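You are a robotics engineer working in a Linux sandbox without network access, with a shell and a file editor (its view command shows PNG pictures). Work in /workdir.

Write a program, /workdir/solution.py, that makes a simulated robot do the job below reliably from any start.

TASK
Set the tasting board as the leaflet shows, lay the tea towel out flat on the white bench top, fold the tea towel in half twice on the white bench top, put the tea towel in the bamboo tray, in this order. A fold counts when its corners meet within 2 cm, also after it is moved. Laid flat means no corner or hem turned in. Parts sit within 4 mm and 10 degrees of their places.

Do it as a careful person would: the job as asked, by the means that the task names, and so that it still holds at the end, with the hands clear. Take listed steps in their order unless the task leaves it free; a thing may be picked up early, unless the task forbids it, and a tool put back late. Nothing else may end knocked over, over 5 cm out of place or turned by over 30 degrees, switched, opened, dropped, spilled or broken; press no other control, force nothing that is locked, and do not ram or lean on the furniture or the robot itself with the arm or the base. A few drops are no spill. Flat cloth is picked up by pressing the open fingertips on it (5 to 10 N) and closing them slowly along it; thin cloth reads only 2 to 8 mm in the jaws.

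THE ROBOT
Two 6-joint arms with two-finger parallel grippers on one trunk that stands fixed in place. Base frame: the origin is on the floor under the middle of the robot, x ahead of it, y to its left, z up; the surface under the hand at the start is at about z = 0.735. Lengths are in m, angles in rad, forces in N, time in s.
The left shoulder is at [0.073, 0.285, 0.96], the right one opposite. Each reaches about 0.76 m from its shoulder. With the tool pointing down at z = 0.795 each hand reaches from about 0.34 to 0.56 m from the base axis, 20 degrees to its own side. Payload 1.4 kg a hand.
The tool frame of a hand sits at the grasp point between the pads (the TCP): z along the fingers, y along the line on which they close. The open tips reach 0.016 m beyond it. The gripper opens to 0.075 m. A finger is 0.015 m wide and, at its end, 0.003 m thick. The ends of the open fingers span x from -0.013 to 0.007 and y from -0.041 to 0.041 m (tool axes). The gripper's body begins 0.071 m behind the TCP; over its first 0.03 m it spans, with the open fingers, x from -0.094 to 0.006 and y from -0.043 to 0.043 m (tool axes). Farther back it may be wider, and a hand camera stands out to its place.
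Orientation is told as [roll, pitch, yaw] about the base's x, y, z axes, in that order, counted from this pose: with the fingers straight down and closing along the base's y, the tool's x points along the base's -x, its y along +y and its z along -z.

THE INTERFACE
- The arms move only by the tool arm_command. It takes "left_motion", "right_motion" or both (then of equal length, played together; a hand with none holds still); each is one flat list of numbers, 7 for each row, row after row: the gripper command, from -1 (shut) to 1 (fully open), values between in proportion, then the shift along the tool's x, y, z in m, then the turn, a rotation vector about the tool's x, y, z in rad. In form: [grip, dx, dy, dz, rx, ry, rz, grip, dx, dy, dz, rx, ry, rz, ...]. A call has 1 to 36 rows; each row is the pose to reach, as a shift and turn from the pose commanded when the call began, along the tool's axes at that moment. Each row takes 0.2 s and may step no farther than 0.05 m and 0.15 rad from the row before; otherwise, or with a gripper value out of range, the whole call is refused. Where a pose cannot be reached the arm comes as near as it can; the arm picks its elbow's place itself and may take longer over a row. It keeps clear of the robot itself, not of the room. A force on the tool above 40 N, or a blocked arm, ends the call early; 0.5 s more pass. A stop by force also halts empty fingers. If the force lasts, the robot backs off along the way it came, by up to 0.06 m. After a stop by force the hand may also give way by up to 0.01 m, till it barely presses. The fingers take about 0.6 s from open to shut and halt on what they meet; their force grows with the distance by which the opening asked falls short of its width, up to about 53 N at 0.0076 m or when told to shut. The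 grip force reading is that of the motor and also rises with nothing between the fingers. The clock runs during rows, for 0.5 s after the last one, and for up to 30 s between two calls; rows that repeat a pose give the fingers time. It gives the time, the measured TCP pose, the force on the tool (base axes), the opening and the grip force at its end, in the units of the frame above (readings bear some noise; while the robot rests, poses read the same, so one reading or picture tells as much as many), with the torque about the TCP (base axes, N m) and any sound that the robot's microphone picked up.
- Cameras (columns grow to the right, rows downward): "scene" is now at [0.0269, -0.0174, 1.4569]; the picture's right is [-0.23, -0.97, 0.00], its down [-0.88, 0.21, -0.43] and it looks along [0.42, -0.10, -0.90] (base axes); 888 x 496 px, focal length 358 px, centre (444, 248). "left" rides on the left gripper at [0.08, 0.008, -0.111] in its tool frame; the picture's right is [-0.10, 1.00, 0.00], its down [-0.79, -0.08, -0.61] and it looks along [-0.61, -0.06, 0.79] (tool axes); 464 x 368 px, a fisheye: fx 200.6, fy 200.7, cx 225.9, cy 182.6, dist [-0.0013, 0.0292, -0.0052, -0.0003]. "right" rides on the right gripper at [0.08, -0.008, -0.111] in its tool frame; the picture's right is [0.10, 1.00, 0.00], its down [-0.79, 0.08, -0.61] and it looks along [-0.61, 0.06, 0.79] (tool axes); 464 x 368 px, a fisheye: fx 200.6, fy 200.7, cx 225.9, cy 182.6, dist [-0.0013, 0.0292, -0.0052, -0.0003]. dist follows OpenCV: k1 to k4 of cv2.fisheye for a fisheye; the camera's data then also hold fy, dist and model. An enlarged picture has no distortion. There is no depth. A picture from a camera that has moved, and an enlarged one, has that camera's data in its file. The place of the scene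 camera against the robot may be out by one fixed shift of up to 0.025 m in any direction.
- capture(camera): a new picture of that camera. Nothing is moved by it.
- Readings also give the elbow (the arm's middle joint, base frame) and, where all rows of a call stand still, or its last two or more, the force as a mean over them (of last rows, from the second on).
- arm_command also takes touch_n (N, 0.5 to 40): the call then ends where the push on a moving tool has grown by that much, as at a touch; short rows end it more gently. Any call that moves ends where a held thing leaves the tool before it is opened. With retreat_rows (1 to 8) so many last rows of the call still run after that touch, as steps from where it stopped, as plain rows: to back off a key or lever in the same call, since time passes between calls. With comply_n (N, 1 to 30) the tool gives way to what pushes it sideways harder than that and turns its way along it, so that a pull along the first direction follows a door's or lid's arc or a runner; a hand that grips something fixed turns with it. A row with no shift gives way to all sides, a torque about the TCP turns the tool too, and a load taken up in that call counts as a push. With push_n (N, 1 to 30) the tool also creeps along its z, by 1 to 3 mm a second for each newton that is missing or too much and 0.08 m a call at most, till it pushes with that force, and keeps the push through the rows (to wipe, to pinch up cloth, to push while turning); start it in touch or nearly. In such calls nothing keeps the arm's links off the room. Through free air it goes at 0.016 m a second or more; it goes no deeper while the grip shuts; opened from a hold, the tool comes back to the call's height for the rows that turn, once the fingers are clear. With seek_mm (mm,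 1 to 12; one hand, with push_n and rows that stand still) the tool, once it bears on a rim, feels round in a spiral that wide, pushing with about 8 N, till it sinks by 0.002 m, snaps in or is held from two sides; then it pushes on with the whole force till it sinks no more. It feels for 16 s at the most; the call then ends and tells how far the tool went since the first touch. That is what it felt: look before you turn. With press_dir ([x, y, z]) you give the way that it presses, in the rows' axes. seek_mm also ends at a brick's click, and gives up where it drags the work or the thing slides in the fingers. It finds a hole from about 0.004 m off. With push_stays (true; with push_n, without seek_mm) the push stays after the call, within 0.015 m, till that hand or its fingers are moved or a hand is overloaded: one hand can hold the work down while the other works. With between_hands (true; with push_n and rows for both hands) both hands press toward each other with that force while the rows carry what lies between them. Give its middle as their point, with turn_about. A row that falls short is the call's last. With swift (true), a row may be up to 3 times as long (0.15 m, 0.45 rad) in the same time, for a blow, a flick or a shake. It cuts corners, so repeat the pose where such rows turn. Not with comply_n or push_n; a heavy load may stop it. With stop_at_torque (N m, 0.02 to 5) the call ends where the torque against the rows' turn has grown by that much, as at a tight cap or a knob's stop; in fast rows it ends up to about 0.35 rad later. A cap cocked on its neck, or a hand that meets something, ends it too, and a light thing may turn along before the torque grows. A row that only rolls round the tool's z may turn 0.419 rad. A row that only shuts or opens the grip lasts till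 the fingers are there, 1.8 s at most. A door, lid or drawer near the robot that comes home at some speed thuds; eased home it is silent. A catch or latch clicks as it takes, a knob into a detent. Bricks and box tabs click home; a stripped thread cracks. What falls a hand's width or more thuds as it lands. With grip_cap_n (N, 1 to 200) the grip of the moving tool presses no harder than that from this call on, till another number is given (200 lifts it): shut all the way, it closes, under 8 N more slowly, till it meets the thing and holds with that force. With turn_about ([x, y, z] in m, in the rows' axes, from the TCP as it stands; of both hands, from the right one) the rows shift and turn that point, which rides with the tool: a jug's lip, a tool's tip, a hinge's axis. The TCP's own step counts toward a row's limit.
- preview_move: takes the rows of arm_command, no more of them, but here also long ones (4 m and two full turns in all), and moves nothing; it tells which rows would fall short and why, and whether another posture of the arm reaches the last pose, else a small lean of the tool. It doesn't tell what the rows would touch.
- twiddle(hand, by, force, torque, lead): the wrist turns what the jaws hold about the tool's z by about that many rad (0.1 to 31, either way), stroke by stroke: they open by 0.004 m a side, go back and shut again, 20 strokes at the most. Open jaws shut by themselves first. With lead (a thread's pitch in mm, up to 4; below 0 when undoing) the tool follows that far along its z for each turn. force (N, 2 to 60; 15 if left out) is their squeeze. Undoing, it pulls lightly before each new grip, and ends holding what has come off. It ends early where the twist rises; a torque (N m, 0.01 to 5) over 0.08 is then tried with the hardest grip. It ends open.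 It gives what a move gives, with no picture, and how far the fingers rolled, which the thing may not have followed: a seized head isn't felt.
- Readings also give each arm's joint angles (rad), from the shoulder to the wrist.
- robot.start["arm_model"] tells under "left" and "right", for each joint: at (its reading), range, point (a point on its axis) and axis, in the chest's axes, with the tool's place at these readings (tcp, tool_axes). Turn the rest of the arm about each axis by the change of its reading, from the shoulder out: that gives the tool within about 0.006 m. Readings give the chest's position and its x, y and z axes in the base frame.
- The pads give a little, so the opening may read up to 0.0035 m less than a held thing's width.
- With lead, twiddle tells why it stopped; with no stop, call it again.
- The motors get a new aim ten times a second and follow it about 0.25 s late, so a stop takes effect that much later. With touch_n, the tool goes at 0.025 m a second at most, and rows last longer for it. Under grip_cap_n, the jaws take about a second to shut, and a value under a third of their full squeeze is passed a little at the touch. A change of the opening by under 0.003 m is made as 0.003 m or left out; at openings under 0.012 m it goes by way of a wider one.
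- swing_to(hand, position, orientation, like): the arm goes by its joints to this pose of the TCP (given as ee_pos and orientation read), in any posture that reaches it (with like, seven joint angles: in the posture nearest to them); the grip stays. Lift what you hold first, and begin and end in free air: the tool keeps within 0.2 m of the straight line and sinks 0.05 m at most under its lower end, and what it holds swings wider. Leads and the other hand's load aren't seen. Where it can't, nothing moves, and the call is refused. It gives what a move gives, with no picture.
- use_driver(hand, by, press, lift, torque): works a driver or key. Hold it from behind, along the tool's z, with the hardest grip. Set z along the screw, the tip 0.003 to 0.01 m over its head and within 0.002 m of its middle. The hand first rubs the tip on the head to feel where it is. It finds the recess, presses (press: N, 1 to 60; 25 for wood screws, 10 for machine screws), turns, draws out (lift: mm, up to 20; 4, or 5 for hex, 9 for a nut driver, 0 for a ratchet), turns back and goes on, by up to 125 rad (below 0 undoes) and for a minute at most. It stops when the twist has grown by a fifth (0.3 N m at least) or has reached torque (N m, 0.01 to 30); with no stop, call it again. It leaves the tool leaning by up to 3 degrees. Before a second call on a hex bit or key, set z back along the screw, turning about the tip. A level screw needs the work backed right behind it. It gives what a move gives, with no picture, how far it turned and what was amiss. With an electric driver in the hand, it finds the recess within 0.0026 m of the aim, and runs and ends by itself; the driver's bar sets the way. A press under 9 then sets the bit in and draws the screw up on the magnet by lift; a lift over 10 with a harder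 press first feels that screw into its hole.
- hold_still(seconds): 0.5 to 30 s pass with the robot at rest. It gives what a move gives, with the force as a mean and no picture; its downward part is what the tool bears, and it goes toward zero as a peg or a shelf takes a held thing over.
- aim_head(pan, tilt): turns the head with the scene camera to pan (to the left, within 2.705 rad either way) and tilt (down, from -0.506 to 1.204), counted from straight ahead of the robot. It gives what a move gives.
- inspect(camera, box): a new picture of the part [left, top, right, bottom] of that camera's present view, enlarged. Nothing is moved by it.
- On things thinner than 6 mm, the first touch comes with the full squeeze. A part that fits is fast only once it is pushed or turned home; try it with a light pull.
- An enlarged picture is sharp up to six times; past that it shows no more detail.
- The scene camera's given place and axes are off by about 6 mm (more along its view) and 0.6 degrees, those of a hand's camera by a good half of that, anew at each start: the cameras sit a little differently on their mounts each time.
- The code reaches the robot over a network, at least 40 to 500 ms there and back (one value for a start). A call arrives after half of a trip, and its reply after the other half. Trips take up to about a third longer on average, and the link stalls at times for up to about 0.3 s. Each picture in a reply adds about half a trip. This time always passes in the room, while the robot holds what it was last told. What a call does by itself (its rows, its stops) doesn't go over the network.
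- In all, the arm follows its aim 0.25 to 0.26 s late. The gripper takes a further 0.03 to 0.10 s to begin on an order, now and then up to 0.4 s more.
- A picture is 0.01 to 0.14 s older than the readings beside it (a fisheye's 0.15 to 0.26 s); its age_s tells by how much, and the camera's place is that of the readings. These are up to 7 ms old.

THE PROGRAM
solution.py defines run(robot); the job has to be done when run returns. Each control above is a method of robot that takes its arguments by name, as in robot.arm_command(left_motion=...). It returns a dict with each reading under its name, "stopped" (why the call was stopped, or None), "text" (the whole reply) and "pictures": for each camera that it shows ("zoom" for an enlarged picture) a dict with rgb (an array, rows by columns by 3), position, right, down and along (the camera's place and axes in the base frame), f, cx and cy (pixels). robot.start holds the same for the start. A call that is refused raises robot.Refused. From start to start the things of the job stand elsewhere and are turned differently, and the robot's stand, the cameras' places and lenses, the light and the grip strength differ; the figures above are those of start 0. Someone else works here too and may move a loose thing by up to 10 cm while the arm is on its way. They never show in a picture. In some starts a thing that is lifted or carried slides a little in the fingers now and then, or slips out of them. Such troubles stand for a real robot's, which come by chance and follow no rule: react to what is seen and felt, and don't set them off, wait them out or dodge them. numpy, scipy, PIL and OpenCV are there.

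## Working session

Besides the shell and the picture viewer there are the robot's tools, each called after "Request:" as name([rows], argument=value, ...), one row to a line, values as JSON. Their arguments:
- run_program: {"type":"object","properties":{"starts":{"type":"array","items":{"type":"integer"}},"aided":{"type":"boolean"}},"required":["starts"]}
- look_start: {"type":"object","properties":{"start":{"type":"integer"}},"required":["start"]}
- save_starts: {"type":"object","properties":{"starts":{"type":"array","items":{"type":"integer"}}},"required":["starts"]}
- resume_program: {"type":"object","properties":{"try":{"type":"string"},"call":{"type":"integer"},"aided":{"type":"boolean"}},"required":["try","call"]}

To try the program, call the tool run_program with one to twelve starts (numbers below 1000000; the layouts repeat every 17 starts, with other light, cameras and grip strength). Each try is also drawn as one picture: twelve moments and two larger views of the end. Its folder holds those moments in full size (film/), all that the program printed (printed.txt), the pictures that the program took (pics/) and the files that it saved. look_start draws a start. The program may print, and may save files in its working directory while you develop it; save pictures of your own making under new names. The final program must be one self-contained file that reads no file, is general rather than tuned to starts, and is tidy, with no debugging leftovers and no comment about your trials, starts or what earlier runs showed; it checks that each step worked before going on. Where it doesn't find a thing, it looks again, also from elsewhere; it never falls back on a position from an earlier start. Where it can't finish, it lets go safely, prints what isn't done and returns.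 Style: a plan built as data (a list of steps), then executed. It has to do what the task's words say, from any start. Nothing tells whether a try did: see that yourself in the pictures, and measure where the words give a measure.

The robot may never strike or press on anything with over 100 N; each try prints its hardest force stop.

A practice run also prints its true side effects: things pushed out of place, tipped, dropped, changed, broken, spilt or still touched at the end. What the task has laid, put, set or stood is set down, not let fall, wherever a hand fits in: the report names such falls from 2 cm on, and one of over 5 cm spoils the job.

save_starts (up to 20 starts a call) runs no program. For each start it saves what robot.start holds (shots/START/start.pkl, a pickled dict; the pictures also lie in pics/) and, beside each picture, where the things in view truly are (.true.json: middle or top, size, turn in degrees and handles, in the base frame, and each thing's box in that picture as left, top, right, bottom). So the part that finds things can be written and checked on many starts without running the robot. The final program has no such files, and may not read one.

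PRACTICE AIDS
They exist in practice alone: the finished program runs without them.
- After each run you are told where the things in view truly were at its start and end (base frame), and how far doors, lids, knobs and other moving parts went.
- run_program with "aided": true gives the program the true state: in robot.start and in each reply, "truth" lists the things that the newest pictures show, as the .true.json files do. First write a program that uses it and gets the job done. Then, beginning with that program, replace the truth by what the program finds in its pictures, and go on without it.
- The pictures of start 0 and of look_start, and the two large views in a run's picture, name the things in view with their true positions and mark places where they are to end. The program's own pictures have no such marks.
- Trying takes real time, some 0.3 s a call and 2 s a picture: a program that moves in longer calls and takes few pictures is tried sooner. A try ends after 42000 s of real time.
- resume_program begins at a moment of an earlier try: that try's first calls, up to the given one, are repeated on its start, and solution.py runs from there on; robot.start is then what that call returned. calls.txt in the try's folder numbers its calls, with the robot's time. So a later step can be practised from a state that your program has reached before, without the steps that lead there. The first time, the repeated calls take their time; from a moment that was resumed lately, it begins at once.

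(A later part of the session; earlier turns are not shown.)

```bash
cd /workdir; wc -l src/*.py; ls dev | tr '\n' ' '
```

```text
   113 src/a_base.py
   304 src/b_arm.py
   267 src/c_view.py
   106 src/d_space.py
   117 src/d_things.py
   182 src/e_find.py
   240 src/f_world.py
   318 src/g_tea.py
   188 src/h_cloth.py
   392 src/i_hands.py
   365 src/j_towel.py
   232 src/k_folds.py
    84 src/z_plan.py
  2908 total
__pycache__ big.py brief.sh brief2.sh build.py cams.py chain.py chain2.py chain3.py collect1.py corn.py cv.py d7.pkl e1.py e2.py e3.py ed.py f1.py f2.py fitk.py hook.py hv.py k0.py kc.py keep.py keep_037_start208.pkl keep_037_start217.pkl keep_037_start220.pkl layouts.py lib.py mock.py mock4.py mock6.py mockbot.py nips.py ov.py pin.pkl pin.py r2.py raw.py rig0.py roll.pkl rr.py seq.py show.py sv.py t1.py t10.py t11.py t12.py t13.py t14.py t15.py t16.py t17.py t18.py t19.py t2.py t20.py t21.py t22.py t23.py t24.py t25.py t26.py t27.py t28.py t29.py t3.py t30.py t31.py t32.py t33.py t34.py t35.py t4.py t40.py t41.py t42.py t43.py t44.py t45.py t46.py t47.py t48.py t49.py t5.py t50.py t51.py t58.py t59.py t6.py t60.pkl t60.py t61.py t62.py t63.py t64.py t65.py t66.py t67.py t68.py t69.py t7.py t70.py t71.py t72.py t73.py t74.py t75.py t8.py t9.py tops.py tv.py variants.py variants4.py variants6.py x1.py x2.py x3.py x4.py x5.py x6.py x7.py x8.py 
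```

```bash
cd /workdir; cat src/j_towel.py
```

```text
# ---------------------------------------------------------------- laying the towel out flat

INSET = 0.011  # how far inside the towel's edge the fingertips stand
CORNER_OPENINGS, HEM_OPENING = (0.041, 0.048), 0.043
CORNER_DIP, HEM_DIP = 0.015, 0.025  # how much the hand tilts so that the finger which gathers the cloth bears on it
STRIP = 0.024  # how far from the hem the outer fingers stand when the towel is taken by it
SWEEP = 0.07  # the pace at which a hanging hem meets the bench, so that it bends away behind even if it is curled
SKIM = 0.05  # how much the hand tilts so that the finger which irons a corner passes just over the towel
SPLAY = 0.028  # how far the fingers go inward as they come down on a raised hem
DRAW_ON = 0.015  # how far the towel is drawn on as it is let go
LEAST_APART = 0.16  # how far the hands keep apart while the towel hangs from them
FAR_SIDE, NEAR_SIDE = 1, 3


def look_at_towel(job, layers=1):
    view = job.survey()
    points = cloth_points(view, job.bench)
    close = job.rig.zoom("scene", view, np.concatenate([points + 0.03 * way for way in (*np.eye(3), *-np.eye(3))]))
    dbg("TRUE", "look")
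    return Cloth(close, points, BENCH_Z + 0.001 * layers)


def border_of(corners):
    return np.concatenate([np.linspace(a, b, 6, endpoint=False) for a, b in zip(corners, np.roll(corners, -1, 0))])


def choose_place(job):
    """The pose for the flat towel that has the most room round it and its corners in easy reach."""
    room, half = Room(job.blocks()), TOWEL_SIDE / 2
    rim = border_of(SQUARE * half)
    run_up = np.linspace([half + 0.07, -half], [half + 0.07, half], 6)

    def cost(place):
        border, corners = place(lifted(rim, 0.0)), place(lifted(SQUARE * half, 0.0))
        reach = norm((corners - [shoulder(hand) for hand in ("right", "right", "left", "left")])[:, :2])
        shortfalls = [0.08 - room.distance(border).min(), 0.04 - room.distance(place(lifted(run_up, 0.0))).min(),
                      0.06 + beyond_edge(job.bench, BENCH_HALF, corners).max(), 0.3 - corners[:, 0].min(),
                      reach.max() - 0.52, 0.1 * abs(place.yaw)]
        return np.maximum(shortfalls, 0) ** 2 @ [1.5, 0.5, 2, 1, 1, 1]

    return min((upright([x, y, BENCH_Z], yaw) for x in np.arange(0.36, 0.52, 0.01) for y in np.arange(-0.2, 0.4, 0.015)
                for yaw in np.arange(-4, 5) * 0.1), key=cost)


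def corner_nips(cloth, opening, point, along_edge, along_side):
    """The nips with the outer finger in a corner, from the directions of the edge to be held and of the other one."""
    outer, nips, side = cloth.inset(point, INSET), [], np.sign(cross(along_edge, along_side))
    for angle in np.arange(-1, 8) * np.pi / 12 + 0.05:
        inward = heading(bearing(along_edge) + side * angle)
        if cloth.depth_at(outer + np.outer([0.5, 1], opening * inward)).min() > 0.6 * INSET:
            nips.append(Nip(outer + opening / 2 * inward, -inward, opening, 0.9 * abs(angle - np.pi / 4), opening / 2, CORNER_DIP))
    return nips


def on_creases(job, cloth, *corners):
    """On how many of the towel's likely creases these corners lie together."""
    return sum(min((corner.point - cloth.middle) @ way for corner in corners) > 0.02
               for way, area in job.creases if cloth.area < area)


def pair_worth(job, cloth, a, b):
    """How likely two corners, b next along the outline from a, are the ends of one hem."""
    apart = norm(a.point - b.point)
    length = min(apart / TOWEL_SIDE, 1.0) if apart < 1.12 * TOWEL_SIDE else 0.3
    trust = (a.trust + 0.1) * (b.trust + 0.1) * 0.1 ** on_creases(job, cloth, a, b)
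    return trust * length / (1 + min(cloth.bow(a, b) / 0.04, 1.5))


def choose_corners(job, cloth, opening, doubt):
    """Pinches at the two corners that promise to open the towel most; None if no two are in reach.

    Doubt mixes the choice up."""
    corners = [corner._replace(trust=corner.trust * math.exp(doubt * job.chance.normal())) for corner in cloth.corners()]
    pairs = sorted(itertools.permutations(corners, 2), key=lambda pair: -pair_worth(job, cloth, *pair))
    best = (0.0, None)
    for a, b in pairs[:14]:
        worth = pair_worth(job, cloth, a, b)
        if worth < best[0]:
            break
        nips = [corner_nips(cloth, opening, a.point, a.ahead, a.back), corner_nips(cloth, opening, b.point, b.back, b.ahead)]
        for hands, edge in ((("left", "right"), a.point - b.point), (("right", "left"), b.point - a.point)):
            turn = abs(wrap(bearing(edge) - np.pi / 2))
            pinches = plan_pinches(job, dict(zip(hands, nips))) if turn < 1.75 else None
            merit = worth * np.clip(ease_of(pinches) + 0.5 - 0.25 * turn, 0.05, 1.0)
            if pinches and merit > best[0] and can_pinch(job, pinches):
                best = (merit, pinches, a.trust, b.trust)
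    dbg("pair", best[0], *best[2:], *[(h, p.nip.spot.round(3).tolist(), round(tool_yaw(p.tool), 2), round(p.ease, 2)) for h, p in (best[1] or {}).items()])
    return best[1]


def shake_out(job, cloth, layers):
    """Lifts the towel with one hand, by a loose corner if it can, and trails it down across its place."""
    place, room, opening = job.place, Room(job.blocks(tray_open=True)), max(CORNER_OPENINGS)
    nips = [nip._replace(cost=nip.cost + 0.5 * (1 - corner.trust) + 0.6 * on_creases(job, cloth, corner))
            for corner in cloth.corners() for nip in corner_nips(cloth, opening, corner.point, corner.ahead, corner.back)]
    nips += [Nip(cloth.core(0.04), heading(angle), opening, 1.5, opening / 2, CORNER_DIP) for angle in np.arange(4) * np.pi / 4]
    pinches = easiest_pinch(job, nips, tray_open=True)
    if not pinches:
        raise Trouble("no hand reaches the towel")
    pinch(job, cloth, pinches, 7.0, 0.005, layers)
    job.creases, job.mended = [], {}
    (hand, (_, nip, tool)), = pinches.items()
    way, out = job.outer[hand] * place.R[:2, 1], facing_out(hand, nip.spot)
    turn, top = wrap(tool_yaw(tool) - out) + wrap(out - place.yaw), place.p[:2] - 0.14 * way
    steps = [(nip.spot + share * (top - nip.spot), rise, (1 - share) * turn)
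             for share, rise in ((0.0, 0.1), (0.15, 0.25), (0.55, 0.36), (1.0, 0.38))]
    steps += [(top + by * way, rise, 0.0) for by, rise in ((0.14, 0.19), (0.24, 0.05), (0.27, 0.02))]
    haul(job, {hand: [holding_at(job, room, hand, at(point, BENCH_Z + rise), tool_axes(place.yaw + angle, 0.1))[1]
                      for point, rise, angle in steps]})
    dbg("TRUE", "laid")
    smooth_out(job, [hand], opening, DRAW_ON * way)


def held_edge(points):
    """The middle between the hands' points, and the way from the right one to the left one."""
    return (points["left"] + points["right"]) / 2, (points["left"] - points["right"])[:2]


def side_by_side(job, middles, edge, axes):
    """Ways for the hands that hold the ends of an edge; they turn toward parallel where they would come too close."""
    room, ways = Room(job.blocks(tray_open=True)), {hand: [] for hand in SIDES}
    toe = {hand: wrap(bearing(R[:, 1]) - bearing(edge)) for hand, R in axes.items()}
    for middle in middles:
        trials = ({hand: holding_at(job, room, hand, middle + side / 2 * at(edge, 0), rot(-UP * share * toe[hand]) @ axes[hand])[1]
                   for hand, side in SIDES.items()} for share in (0.0, 0.25, 0.5, 0.75, 1.0))
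        tried = []
        for poses in trials:
            tried.append((job.rig.gap(poses, HOLDING_BALLS), poses))
            if tried[-1][0] > 0.008:
                break
        for hand, pose in max(tried, key=lambda trial: trial[0])[1].items():
            ways[hand].append(pose)
    return ways


def lift_by_edge(job, pinches, high, turn):
    """Lifts the held edge till its middle is at a point, turning it on the way; gives the hands' axes there."""
    middle, edge = held_edge({hand: tips_of(job.rig.pose(hand)) for hand in SIDES})
    ways = {hand: [] for hand in SIDES}
    for share, rise in ((0.05, 0.25), (0.25, 0.6), (0.6, 0.9), (1.0, 1.0)):
        spin, point = rot(UP * turn * share), middle + (high - middle) * [share, share, rise]
        apart = max(norm(edge), min(norm(edge) + 0.12 * rise, LEAST_APART))
        step = side_by_side(job, [point], spin @ at(apart * unit(edge), 0), {hand: spin @ pinches[hand].tool.R for hand in SIDES})
        ways = {hand: way + step[hand] for hand, way in ways.items()}
    haul(job, ways)
    return {hand: way[-1].R for hand, way in ways.items()}


def hang_up(job, cloth, pinches):
    """Lifts the towel by two corners and stretches it between them over its place.

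    Gives the turn that this took, and how far the hands are apart."""
    rig, place = job.rig, job.place
    pinch(job, cloth, pinches, 7.0, 0.005)
    job.creases, job.mended = [], {}
    _, edge = held_edge({hand: tips_of(rig.pose(hand)) for hand in SIDES})
    turn, high = wrap(bearing(place.R[:, 1]) - bearing(edge)), at(place.p, BENCH_Z + 1.08 * TOWEL_SIDE)
    axes, apart = lift_by_edge(job, pinches, high, turn), max(norm(edge), LEAST_APART)
    for wanted in np.arange(apart + 0.012, 1.4 * TOWEL_SIDE, 0.02):
        haul(job, side_by_side(job, [high], wanted * place.R[:, 1], axes), pace=0.01)
        apart = norm(tips_of(rig.pose("left")) - tips_of(rig.pose("right")))
        if wanted - apart > 0.012:
            break
    dbg("TRUE", "hung", apart)
    return turn, max(apart - 0.003, LEAST_APART)


def trail_down(job, pinches, turn, apart, goal, way, length):
    """Lays the hanging towel down, going this way, till the fingertips are at a goal with so much of it behind them."""
    room, end = Room(job.blocks()), goal[2] - BENCH_Z
    axes = {hand: rot(UP * turn) @ tool_axes(tool_yaw(pinches[hand].tool), 0.1) for hand in SIDES}
    for run_up in length + np.arange(0.065, 0.01, -0.01):
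        steps = ((run_up, length + 0.035), (run_up - 0.1, length - 0.035), (0.45 * length + 0.01, 0.45 * length + 0.01),
                 (0.04, end + 0.015), (0.0, end))
        ways = side_by_side(job, [at(goal - back * way, BENCH_Z + rise) for back, rise in steps], apart * job.place.R[:, 1], axes)
        if min(room.gap(poses[0], HOLDING_BALLS) for poses in ways.values()) > 0.012:
            break
    haul(job, {hand: poses[:1] for hand, poses in ways.items()}, pace=0.02)
    job.rig.grip(SIDES, 0.0, rows=5)
    dbg("TRUE", "ready", [job.rig.pose(h).R[:, 2].round(2).tolist() for h in SIDES])
    haul(job, {hand: poses[1:] for hand, poses in ways.items()}, pace=[SWEEP, 0.045, 0.035, 0.02], turn=0.25)
    dbg("TRUE", "laid")


def lay_out(job, cloth, pinches, inset):
    """Lifts the towel by two corners, so far inside them, and lays it down again with the same face up."""
    middle, edge = held_edge({hand: each.nip.spot for hand, each in pinches.items()})
    way, opening = job.place.R[:, 0] * np.sign(cross(edge, cloth.middle - middle)), pinches["left"].nip.opening
    turn, apart = hang_up(job, cloth, pinches)
    outward = np.mean([rot(UP * turn) @ at(each.nip.way, 0) for each in pinches.values()], 0)
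    length = TOWEL_SIDE - inset - opening * np.clip(outward @ way, 0, 1)
    goal = job.place.p + (length - TOWEL_SIDE / 2 - DRAW_ON) * way + (inset + 0.004 + BACK) * UP
    trail_down(job, pinches, turn, apart, goal, way, length)
    smooth_out(job, SIDES, opening, DRAW_ON * way[:2])
    job.creases = [(way[:2], 1.15 * cloth.area)]


def hem_pinches(job, cloth, square):
    """Pinches at both ends of the near hem that close across it, and how far the outer fingers are from it."""
    middles, hem = middles_of(square), unit(square[3] - square[0])
    out = unit(middles[NEAR_SIDE] - middles[FAR_SIDE])
    for inset in (STRIP, STRIP + 0.014):
        spot = cloth.edge_toward(square.mean(0), out) - (inset + HEM_OPENING / 2) * out
        reach = {hand: min(norm(cloth.edge_toward(finger, side * hem) - finger)
                           for finger in spot + np.outer([-0.5, 0.5], HEM_OPENING * out)) for hand, side in SIDES.items()}
        nips = {hand: [Nip(spot + (reach[hand] - by) * side * hem, out, HEM_OPENING, 15 * (by - INSET), HEM_OPENING / 2, HEM_DIP)
                       for by in (INSET, INSET + 0.015)] for hand, side in SIDES.items()}
        pinches = checked_pinches(job, nips) if min(reach.values()) > 0.11 else None
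        if pinches:
            return pinches, inset
    return None, None


def turn_over(job, cloth, pinches, inset):
    """Lifts the towel by its near hem and lays it down the other way up, so that what was tucked under lies on top."""
    way, length = job.place.R[:, 0], TOWEL_SIDE - inset - HEM_OPENING
    near = job.place(lifted(SQUARE[[0, 3]] * TOWEL_SIDE / 2, 0.0))
    closer = np.clip(min(-0.01 - beyond_edge(job.bench, BENCH_HALF, near).max(), near[:, 0].min() - 0.255), 0, 0.06)
    goal = job.place.p + (length - TOWEL_SIDE / 2 - closer) * way + 0.009 * UP
    trail_down(job, pinches, *hang_up(job, cloth, pinches), goal, way, length)
    release(job, {hand: 0.02 * way for hand in SIDES}, 0.02)
    job.turned_over = True


def iron(job, cloth, gap):
    """Pins the towel with one finger, strokes outward over a curled-up corner with the other and presses it flat."""
    rig, wide, narrow = job.rig, 0.072, 0.012
    size = max(gap.size, 0.012)
    end = gap.point - max(0.005, 2 * size - 0.052) * gap.way
    pinches = easiest_pinch(job, [Nip(end - wide / 2 * way, way, wide, abs(angle), (wide - narrow) / 2, -SKIM)
                                  for angle in (-0.4, -0.2, 0.0, 0.2, 0.4) for way in [heading(bearing(gap.way) + angle)]])
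    for hand, (ease, nip, tool) in (pinches or {}).items():
        start = nip._replace(spot=nip.spot - nip.slide * nip.way, opening=narrow)
        press_on(job, cloth, {hand: Pinch(ease, start, when_shut(nip, tool))}, 6.0, 0.004)
        sweep(rig, {hand: nip.slide * nip.way}, wide, 12)
        dbg("TRUE", "stroked")
        now = rig.pose(hand)
        push_on(rig, {hand: [tips_at(tips_of(now), rot(at((SKIM + 0.03) * across(nip.way), 0)) @ now.R)]}, turn=0.03, press=7.0)
        dbg("TRUE", "ironed")
        for opening, outer_moves in ((0.042, False), (0.022, True), (0.046, True)):  # arches it, against its curl
            sweep(rig, {hand: (opening - rig.opening[hand]) / 2 * nip.way * (1 if outer_moves else -1)}, opening, 8)
            dbg("TRUE", "crimp")
        lift_off(job, [hand])


def pull_hem(job, cloth, gap):
    """Pins the towel with one hand; the other comes down on a raised hem with an inward stroke that splays it, and pulls."""
    rig, out = job.rig, at(gap.way, 0)
    crest = job.scene.on_level(job.scene.project(at(gap.point - gap.size * gap.way, BENCH_Z)), BENCH_Z + 0.012)[:2]
    half = ((gap.point - crest) @ gap.way + SPLAY - 0.012) / 2
    pull = [Nip(crest + (half - SPLAY) * gap.way, across(gap.way), FULL_OPENING)]
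    pin = [Nip(gap.point - 0.26 * gap.way, heading(bearing(across(gap.way)) + angle), FULL_OPENING, 0.3 * abs(angle))
           for angle in (-0.8, -0.4, 0.0, 0.4, 0.8)]
    puller = max(SIDES, key=lambda hand: ease_of(plan_pinches(job, {hand: pull, OTHER[hand]: pin}, spare=half)))
    pinches = checked_pinches(job, {puller: pull, OTHER[puller]: pin}, spare=half)
    if not pinches:
        return
    down = {hand: each.tool.shifted(-half * out * (hand == puller)) for hand, each in pinches.items()}
    come_over(job, cloth, pinches)
    for hand in SIDES:
        above = down[hand].shifted(0.021 * UP + SPLAY * out * (hand == puller))
        push_on(rig, {hand: [above]}, pace=0.012)
        sight_close(job, hand, cloth, pinches[hand].nip.spot, 0.002)
        rig.settle(hand, above)
    dbg("TRUE", "above", puller, (rig.pose(puller).p - down[puller].p) * 1e3)
    push_on(rig, {hand: [pose] for hand, pose in down.items()}, pace=0.004, then_press=7.0)
    dbg("TRUE", "splayed", (rig.pose(puller).p - down[puller].p) * 1e3)
    push_on(rig, {puller: [rig.pose(puller).shifted(free_stroke(job, puller, 2 * half * gap.way, FULL_OPENING))]},
            pace=0.005, press=7.0)
    dbg("TRUE", "pulled", (rig.pose(puller).p - down[puller].p) * 1e3, 2e3 * half, [rig.state[h + "_contact_force"] for h in SIDES])
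    lift_off(job, SIDES)


def flaws_among(gaps, leeway):
    """The gaps, by number, that tell of a corner or a hem that is turned in."""
    return {number: gap for number, gap in enumerate(gaps)
            if gap.size > (0.014 if number < 4 else 0.01) + leeway or gap.cut > 0.009 + leeway}


def raised_corners(job, cloth, square, gaps, leeway):
    """The gaps, by number, at the corners that the hands' cameras show to curl up."""
    pinches = checked_pinches(job, crease_nips(FIRST_FOLD, middles_of(square)[[0, 2]]))
    if not pinches:
        return {}
    come_over(job, cloth, pinches)
    right, left = job.hand_view("right"), job.hand_view("left")
    heights = [cloth.tip_height(corner, view) for corner, view in zip(square, (right, right, left, left))]
    dbg("HEIGHTS", np.array(heights) * 1e3, square.round(3).tolist())
    return {number: gaps[number]._replace(cut=height) for number, height in enumerate(heights) if height > 0.008 + leeway}


def mend(job, cloth, flaws):
    """Pulls out a hem or irons a corner, unless that was tried without gain; False if there is nothing to try."""
    for number, gap in sorted(flaws.items(), key=lambda flaw: (flaw[0] < 4, -flaw[1].size)):
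        size = gap.cut if number < 4 else gap.size
        if 0.008 < size < job.mended.get(number, 0.045) - 0.004:
            job.mended[number] = size
            dbg("MEND", number, size)
            (iron if number < 4 else pull_hem)(job, cloth, gap)
            return True
    return False


def lay_anew(job, cloth, square):
    """Lifts the towel and lays it down again: by a hem if its square is known, else by two corners, else by one."""
    on_tray = job.tray and np.mean(beyond_edge(job.tray, TRAY_HALF, lifted(cloth.line, BENCH_Z)) < 0) > 0.4
    setbacks = 6 if on_tray or len(job.creases) > 1 else job.setbacks % 7
    job.lays, job.setbacks = job.lays + 1, job.setbacks + 1
    pinches, inset = hem_pinches(job, cloth, square) if square is not None and setbacks < 3 else (None, None)
    if pinches:
        dbg("LAY", "lay_out" if job.turned_over else "turn_over", inset)
        (lay_out if job.turned_over else turn_over)(job, cloth, pinches, inset)
    elif setbacks < 6 and (pinches := choose_corners(job, cloth, CORNER_OPENINGS[job.lays % 2], 0.1 * min(job.lays - 1, 4))):
        dbg("LAY", "lay_out", INSET)
        lay_out(job, cloth, pinches, INSET)
    else:
        dbg("LAY", "shake", on_tray)
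        shake_out(job, cloth, 8 if on_tray else 2)
    job.setbacks = 0


def spread(job):
    """Lays the towel out flat: by two corners till it is open, then by a hem, over and back, till nothing is turned in."""
    for hand in SIDES:
        tune(job, hand)
    job.creases, job.folds = [(way, 0.75 * TOWEL_SIDE ** 2) for way in job.folds] or job.creases, []
    while job.has_time():
        cloth, job.place, turned = look_at_towel(job), choose_place(job), job.turned_over
        if cloth.area < (0.65 if turned else 0.8) * TOWEL_SIDE ** 2:
            lay_anew(job, cloth, None)
            continue
        square, leeway = cloth.square(job.place.yaw, FAR_SIDE if turned else None), min(0.0001 * job.lays, 0.002)
        gaps = cloth.gaps(square)
        dbg("GAPS", turned, *[f"{g.size * 1e3:.0f}/{g.cut * 1e3:.0f}" for g in gaps[:4]], *["|" + ",".join(f"{g.size * 1e3:.0f}" for g in gaps[k:k + 3]) for k in (4, 7, 10, 13)], cloth.area / TOWEL_SIDE ** 2)
        flaws, worst = flaws_among(gaps, leeway) or raised_corners(job, cloth, square, gaps, leeway), max(gap.size for gap in gaps)
        if not flaws:
            job.creases, job.lays = [], 0
            return
        if turned:
            flaws = {number: gap for number, gap in flaws.items() if number in (0, 3)}
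        if not ((worst < 0.05 or turned) and mend(job, cloth, flaws)):
            lay_anew(job, cloth, square if worst < (0.11 if turned else 0.06) else None)
    raise Undone("the towel doesn't come out flat")


def put_cloth_down(job, hands):
    """Lowers whatever these hands still hold of the towel onto the bench, and lets it go."""
    rig = job.rig
    holding = [hand for hand in hands if rig.width(hand) > 0.35 * LAYER and rig.pose(hand).p[2] > BENCH_Z + 0.05]
    if len(holding) == 1:
        empty = OTHER[holding[0]]
        rig.grip([empty], 0.036)
        job.park([empty])
    if holding:
        tips = {hand: tips_of(rig.pose(hand)) for hand in holding}
        middle = sum(tips.values()) / len(tips)
        over = at(job.place.p + 0.05 * job.place.R[:, 0], max(middle[2], BENCH_Z + 0.1))
        down = at(job.place.p - 0.07 * job.place.R[:, 0], BENCH_Z + 0.02)
        points = {hand: [p + at(tip - middle, 0) for p in (over, (over + down) / 2, down)] for hand, tip in tips.items()}
        push_on(rig, along(job, points, {hand: tool_axes(tool_yaw(rig.pose(hand)), 0.1) for hand in holding}))
    holding = holding or hands
    if all(hand in job.outer and rig.pose(hand).p[2] < BENCH_Z + 0.06 for hand in holding):
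        smooth_out(job, holding, HEM_OPENING, np.zeros(2))
    else:
        release(job, {hand: np.zeros(2) for hand in holding}, 0.036)
```

```bash
cd /workdir; cat src/k_folds.py src/z_plan.py
```

```text
# ---------------------------------------------------------------- folding the towel and putting it away

TILT = 0.8  # how far the fingers point back as they lay a crease down
HANG_CLEAR = 0.035  # how far the hems hang over the bench

# How a fold is made: the layers that it starts from; for both ends of its crease, the pinch's opening and its good bite;
# how far inside the outline the pinches are, the opening at which the fingers stop pressing, their force, and how high
# the fingertips end.
Fold = namedtuple("Fold", "layers openings bites inset gathered force end")
FIRST_FOLD = Fold(1, (0.043, 0.043), ((0.35, 3.6), (0.35, 3.6)), 0.009, 0.0, 7.0, 0.005)
SECOND_FOLD = Fold(2, (0.039, 0.067), ((0.35, 3.6), (1.9, 3.6)), 0.018, 0.012, 10.0, 0.007)

# Where the held towel is to be: the place of the fingertips' middle, its turn since it was taken, and the fingers' tilt.
Stage = namedtuple("Stage", "point turn tilt")


def middle_of(pinches):
    return np.mean([each.nip.spot for each in pinches.values()], 0)


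def held_poses(job, room, pinches, stage):
    """By hand, the strain and the pose at a stage."""
    spin, middle, widest = rot(UP * stage.turn), middle_of(pinches), max(each.nip.opening for each in pinches.values())
    points = {hand: stage.point + spin @ at(each.nip.spot - middle, 0) + (widest - each.nip.opening) / 2 * rot(1.7 * stage.tilt) @ UP
              for hand, each in pinches.items()}
    return {hand: holding_at(job, room, hand, points[hand], rot(stage.tilt) @ spin @ each.tool.R) for hand, each in pinches.items()}


def move_held(job, pinches, stages, pace=0.02, turn=0.11):
    room = Room(job.blocks(tray_open=True))
    poses = [held_poses(job, room, pinches, stage) for stage in stages]
    haul(job, {hand: [each[hand][1] for each in poses] for hand in pinches}, pace=pace, turn=turn)


def laying_stages(fold, goal, way, turn):
    """The stages that trail the doubled towel down, going this way, till the fingertips are at the goal."""
    length, tilt = (TOWEL_SIDE - max(fold.openings)) / 2, TILT * np.cross(UP, way)
    steps = ((0.2, length + HANG_CLEAR, 0.0), (0.1, length + HANG_CLEAR - 0.07, 0.3), (0.062, 0.05, 0.75),
             (0.03, fold.end + 0.012, 1.0), (0.015, fold.end + 0.002, 1.0), (0.0, fold.end, 1.0))
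    return [Stage(at(goal - back * way[:2], BENCH_Z + rise), turn, share * tilt) for back, rise, share in steps]


def choose_lay(job, fold, pinches, width, way, turn, goals):
    """The stages for the goal, among these with their costs, that has most room for the towel and suits the arms best."""
    solid, room, best = Room(job.blocks()), Room(job.blocks(tray_open=True)), (np.inf, None)

    def crowding(goal):
        corners = np.array([goal + ahead * way[:2] + side * width / 2 * across(way)
                            for ahead, side in ((0.025, -1), (0.025, 1), (-0.2, 1), (-0.2, -1))])
        border = lifted(border_of(corners), BENCH_Z)
        return 30 * (max(0.035 - solid.distance(border).min(), 0) + max(0.03 + beyond_edge(job.bench, BENCH_HALF, border).max(), 0))

    for cost, goal in sorted(((cost + crowding(goal), goal) for cost, goal in goals), key=lambda option: option[0]):
        if cost >= best[0]:
            break
        stages = laying_stages(fold, goal, way, turn)
        checks = ((stages[0], 0.3), (stages[-1], 1.0), (stages[-1]._replace(point=stages[-1].point + 0.04 * way), 0.5))
        for stage, weight in checks:
            strains, poses = zip(*held_poses(job, room, pinches, stage).values())
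            cost += weight * sum(strains) + 40 * max(0.015 - job.rig.gap(dict(zip(pinches, poses)), HOLDING_BALLS), 0)
        best = min(best, (cost, stages), key=lambda option: option[0])
    dbg("lay plan", best[0], best[1][-1].point, way, turn)
    return best[1]


def fold_by_crease(job, cloth, fold, pinches, stages, way):
    """Lifts the towel by the line of its crease, so that the halves hang together, and trails them down."""
    first, level = stages[0], np.zeros(3)
    start, top = at(middle_of(pinches), BENCH_Z), at(middle_of(pinches), first.point[2])
    pinch(job, cloth, pinches, fold.force, 0.002, fold.layers)
    move_held(job, pinches, [Stage(start + share * (top - start), 0.0, level) for share in (0.3, 0.65, 1.0)])
    dbg("TRUE", "hung", [job.hand_view(hand) and 0 for hand in pinches])
    move_held(job, pinches, [Stage(top + share * (first.point - top), share * first.turn, level) for share in (0.33, 0.66, 1.0)])
    job.rig.call("hold_still", seconds=1.0)
    dbg("TRUE", "ready")
    move_held(job, pinches, stages[1:], [SWEEP, 0.035, 0.02, 0.012, 0.012], 0.25)
    dbg("TRUE", "laid", [job.rig.pose(h).R[:, 2].round(2).tolist() for h in pinches])
    slip_out(job, pinches, [0.045 * way + 0.006 * UP], 0.01 + 0.002 * fold.layers)
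    job.folds = [heading(bearing(earlier) + first.turn) for earlier in job.folds] + [way[:2]]


def crease_nips(fold, ends):
    """By hand, the nips on the line between two points of the outline."""
    line = unit(ends[1] - ends[0])
    hands = ("right", "left") if line[1] > 0 else ("left", "right")
    return {hand: [Nip(end + side * fold.inset * line, across(line), opening, gathered=fold.gathered, bite=bite)]
            for hand, end, side, opening, bite in zip(hands, ends, (1, -1), fold.openings, fold.bites)}


def fold_across(job, cloth, fold, ends):
    """Folds the towel along the line through two points, and lays it down with the crease toward the robot."""
    middle, line = ends.mean(0), unit(ends[1] - ends[0])
    ends = [cloth.edge_toward(middle, side * line) for side in (-1, 1)]
    pinches, way = checked_pinches(job, crease_nips(fold, ends)), -job.place.R[:, 0]
    if not pinches:
        return False
    dbg("crease pinches", *[(h, p.nip.spot.round(3).tolist(), p.tool.R[:, 2].round(2).tolist(), round(tool_yaw(p.tool), 2), round(p.ease, 2)) for h, p in pinches.items()])
    goals = [(3 * norm(np.subtract(offset, [-0.02, 0])), job.place([*offset, 0])[:2])
             for offset in itertools.product(np.arange(-0.06, 0.03, 0.015), np.arange(-0.04, 0.07, 0.02))]
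    turn = wrap(2 * (bearing(way) - bearing(across(line)))) / 2
    fold_by_crease(job, cloth, fold, pinches, choose_lay(job, fold, pinches, TOWEL_SIDE / fold.layers, way, turn, goals), way)
    return True


def fold_once(job):
    cloth = look_at_towel(job)
    square = cloth.square(job.place.yaw)
    if flaws_among(cloth.gaps(square), 0.006):
        raise Undone("the towel doesn't lie flat")
    ends = middles_of(square)[[0, 2]]
    if not fold_across(job, cloth, FIRST_FOLD, ends):
        slide_towel(job, cloth, 1, [(wrap(job.place.yaw + np.pi / 2 - bearing(ends[1] - ends[0])), job.place.p[:2])])
        raise Trouble("the towel had to be moved within reach")


def look_at_folded(job):
    """Checks that the towel lies as the folds should have left it.

    Gives the towel, its outline's corners, the number of the side that is the last crease, and the way out across that."""
    cloth = look_at_towel(job, 2 * len(job.folds))
    quad = cloth.quad()
    crease = np.argmax(-np.array([across(side) for side in unit(np.roll(quad, -1, 0) - quad)]) @ job.folds[-1])
    job.folds[-1] = -across(unit(quad[crease - 3] - quad[crease]))
    sides = np.roll(sides_of(quad), -crease)
    wanted = TOWEL_SIDE * np.array([1.0, 0.5, 1.0, 0.5] if len(job.folds) == 1 else [0.5] * 4)
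    dbg("FOLDED", len(job.folds), sides, sides_of(cloth.box()), cloth.misses(np.roll(quad, -crease, 0)), cloth.area / TOWEL_SIDE ** 2)
    if np.abs(sides - wanted).max() > 0.025 or (np.sort(sides_of(cloth.box())) - np.sort(wanted)).max() > 0.022:
        raise Undone("the corners of the folded towel don't meet")
    return cloth, quad, crease, job.folds[-1]


def press_crease(job):
    """Presses the fingertips on the first crease, which the fold leaves standing up."""
    cloth, quad, crease, out = look_at_folded(job)
    for share in (0.21, 0.79):
        spot = quad[crease] + share * (quad[crease - 3] - quad[crease]) - 0.005 * out
        pinches = easiest_pinch(job, [Nip(spot, across(out), FULL_OPENING)])
        if pinches:
            press_on(job, cloth, pinches, 9.0, 0.01, 2)
            job.rig.call("hold_still", seconds=1.0)
            lift_off(job, pinches)


def turn_lengthwise(job):
    """Slides the doubled towel to where both hands can take its middle, with an end toward the robot."""
    cloth, _, _, out = look_at_folded(job)

    def ease(spot):
        offset, angle = spot
        middle, line = job.place([*offset, 0])[:2], heading(job.place.yaw + np.pi / 2 + angle)
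        ends = middle + np.outer([-1, 1], TOWEL_SIDE / 4 * line)
        return ease_of(plan_pinches(job, crease_nips(SECOND_FOLD, ends))) - 2 * norm(offset) - 0.3 * abs(angle)

    offset, angle = max(itertools.product(itertools.product((-0.025, 0.0, 0.025), (-0.03, 0.0, 0.03)), (-0.3, 0.0, 0.3)), key=ease)
    turns = wrap(job.place.yaw + angle + np.array([-0.5, 0.5]) * np.pi - bearing(out))
    dbg("lengthwise", offset, angle)
    slide_towel(job, cloth, 2, [(turn, job.place([*offset, 0])[:2]) for turn in turns if abs(turn) < 2.2])


def fold_again(job):
    cloth, quad, crease, out = look_at_folded(job)
    ends = middles_of(quad)[[crease, crease - 2]]
    if abs(out @ job.place.R[:2, 0]) > 0.55 or not fold_across(job, cloth, SECOND_FOLD, ends):
        turn_lengthwise(job)
        raise Trouble("the towel had to be moved within reach")


def into_tray(job):
    """The way along one of the tray's sides that leads from the towel's place into it."""
    ways = heading(job.tray.yaw + np.arange(4) * np.pi / 2)
    return ways[np.argmax(ways @ (job.tray.p - job.place.p)[:2])]


def turn_to_tray(job):
    """Slides the folded towel in front of the tray, with its last crease toward it."""
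    cloth, _, _, out = look_at_folded(job)
    way = into_tray(job)
    slide_towel(job, cloth, 4, [(wrap(bearing(way) - bearing(out)), job.tray.p[:2] - (TRAY_HALF[0] + 0.12 + TOWEL_SIDE / 4) * way)])


def scoop(job, cloth, pinches, out):
    """Slides the lower finger of a tilted hand in under the folded towel's crease, and shuts the other one on it."""
    rig, opening = job.rig, 0.03
    (hand, each), = pinches.items()
    start = Stage(at(each.nip.spot + 0.045 * out[:2], BENCH_Z + 0.001), 0.0, TILT * np.cross(UP, out))
    shut = held_poses(job, Room(job.blocks(tray_open=True)), pinches, start)[hand][1]
    wide = shut.shifted(upper_side(shut) * opening / 2)
    job.come_to({hand: wide.shifted(0.04 * UP)}, opening)
    for height in (0.02, 0.008):
        sight_cloth(job, hand, cloth, each.nip.spot, [0.007, 0.007, 0.003])
        rig.settle(hand, wide.shifted(height * UP))
    rig.settle(hand, wide.shifted(-0.004 * UP), sink=True, press=4.0)
    dbg("TRUE", "down", (rig.pose(hand).p - wide.p) * 1e3, rig.state[hand + "_contact_force"])
    rig.offset[hand] = rig.offset[hand] + (wide.p[2] - rig.pose(hand).p[2]) * UP
    for forward in (0.0, 0.02, 0.045):
        push_on(rig, {hand: [wide.shifted(0.004 * UP - forward * out)]}, pace=0.006)
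        dbg("TRUE", "round", (rig.pose(hand).p - wide.p) * 1e3, rig.state[hand + "_contact_force"])
    dbg("view", job.hand_view(hand) and 0)
    now = rig.pose(hand)
    push_on(rig, {hand: [now.shifted(-upper_side(now) * opening / 2)]}, opening=0.0, pace=0.003)
    rig.grip([hand], 0.0, rows=2, grip_cap_n=200)
    dbg("TRUE", "shut")
    if rig.width(hand) < 0.35 * LAYER:
        raise Trouble("the fingers didn't get round the folded towel")


def put_in_tray(job):
    """Takes the folded towel by its last crease and draws it low over the rim into the tray."""
    cloth, quad, crease, out = look_at_folded(job)
    way, out, edge = at(into_tray(job), 0), at(out, 0), middles_of(quad)[crease]
    pinches = plan_pinches(job, {"left": [Nip(edge - 0.028 * out[:2], out[:2], 0.03)]}) if way @ out > 0.8 else None
    if not pinches:
        turn_to_tray(job)
        raise Trouble("the towel had to be moved within reach")
    scoop(job, cloth, pinches, out)
    now, turn, tilt = tips_of(job.rig.pose("left")), wrap(bearing(way) - bearing(out)), TILT * np.cross(UP, way)
    aside = (now[:2] - cloth.box().mean(0)) @ across(out)
    goal = at(job.tray.p[:2] + (TOWEL_SIDE / 4 - 0.005) * way[:2] + aside * across(way), TRAY_FLOOR_Z + 0.007)
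    rim = at(goal - 0.185 * way, BENCH_Z + 0.048)
    move_held(job, pinches, [Stage(now + (rim - now) * [0.4, 0.4, 0.7], turn / 2, rot(-UP * turn / 2) @ tilt),
                             Stage(rim, turn, tilt), Stage(rim + 0.11 * way, turn, tilt),
                             Stage(goal - 0.02 * way + 0.018 * UP, turn, 0.8 * tilt), Stage(goal, turn, 0.6 * tilt)], 0.012)
    dbg("TRUE", "laid")
    slip_out(job, pinches, [0.012 * way + 0.012 * UP, 0.025 * way + 0.04 * UP], 0.014)


def check_tray(job):
    cloth, _, _, out = look_at_folded(job)
    dbg("TRAY", job.tray.inverse()(lifted(cloth.box(), 0))[:, :2].round(3).tolist())
    if beyond_edge(job.tray, TRAY_HALF, lifted(cloth.line, BENCH_Z)).max() > -0.005:
        slide_towel(job, cloth, 8, [(wrap(4 * (job.tray.yaw - bearing(out))) / 4, job.tray.p[:2])])
        raise Trouble("the towel had to be moved off the tray's rim")
# ---------------------------------------------------------------- the plan

def get_ready(job):
    with contextlib.suppress(Trouble, AttributeError):
        job.rig.call("aim_head", pan=0.0, tilt=1.05)
    job.survey()


def finish(job):
    job.park()


def let_go_safely(job):
    """Sets down what the hands hold and lifts them clear."""
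    rig = job.rig
    shut = [hand for hand in SIDES if hand not in job.held and rig.opening[hand] < 0.001]
    if job.place and shut:
        put_cloth_down(job, shut)
    for hand in SIDES:
        if hand in job.held and rig.width(hand) > job.held[hand].kind.width - 0.008:
            kind, held = job.held[hand]
            now = rig.pose(hand) @ held
            spots = [p for p in free_spots(job, kind) if rig.slack(hand, tool_for(job, hand, Pose(p, now.R))) > 0.3]
            stand_on_bench(job, hand, upright(min(spots, key=lambda p: norm(p - now.p), default=at(now.p, BENCH_Z)), now.yaw))
        job.held.pop(hand, None)
        if rig.pose(hand).p[2] < 0.885:
            rig.grip([hand], min(max(rig.width(hand) + 0.01, rig.opening[hand]), FULL_OPENING))
            rig.move({hand: job.rising(hand)})


# A step is tried so many times. Where it finds the work before it undone, the plan goes back to the step named by redo.
Step = namedtuple("Step", "name action arguments tries redo", defaults=((), 3, None))
SPREAD = "lay the towel out flat"
SET_BOARD = [Step(f"put the {seat.name} in its place", place_part, (seat,), 8) for seat in SEATS]
PLAN = [
    Step("look the bench over", get_ready),
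    *SET_BOARD,
    Step(SPREAD, spread, tries=40),
    Step("fold the towel in half", fold_once, redo=SPREAD),
    Step("press the crease flat", press_crease, redo=SPREAD),
    Step("turn the towel lengthwise", turn_lengthwise, redo=SPREAD),
    Step("fold the towel in half again", fold_again, redo=SPREAD),
    Step("turn the towel to the tray", turn_to_tray, redo=SPREAD),
    Step("put the towel in the tray", put_in_tray, tries=4, redo=SPREAD),
    Step("check the towel in the tray", check_tray, redo=SPREAD),
    Step("check the board", check_board),
    *SET_BOARD,
    Step("take the hands clear", finish),
]
FRESH_STARTS = 6
MISHAPS = (Trouble, LookupError, ValueError, cv2.error)  # a picture that shows too little can leave nothing to reckon with


def carry_out(job, step):
    for _ in range(step.tries):
        try:
            step.action(job, *step.arguments)
            return True
        except MISHAPS as trouble:
            dbg("BUG" if not isinstance(trouble, Trouble) else "", "" if isinstance(trouble, Trouble) else _tb.format_exc())
            print(f"{step.name}: {trouble}")
            for _ in range(3):
                with contextlib.suppress(*MISHAPS):
                    let_go_safely(job)
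                    break
            if isinstance(trouble, Undone):
                break
    return False


def run(robot):
    job, names = Job(robot), [step.name for step in PLAN]
    number, fresh_starts = 0, FRESH_STARTS
    while number < len(PLAN):
        step = PLAN[number]
        dbg("STEP", step.name)
        if carry_out(job, step):
            number += 1
        elif step.redo and fresh_starts:
            number, fresh_starts = names.index(step.redo), fresh_starts - 1
        else:
            print("Not done:", "; ".join(names[number:]))
            return
    print("Done.")
```

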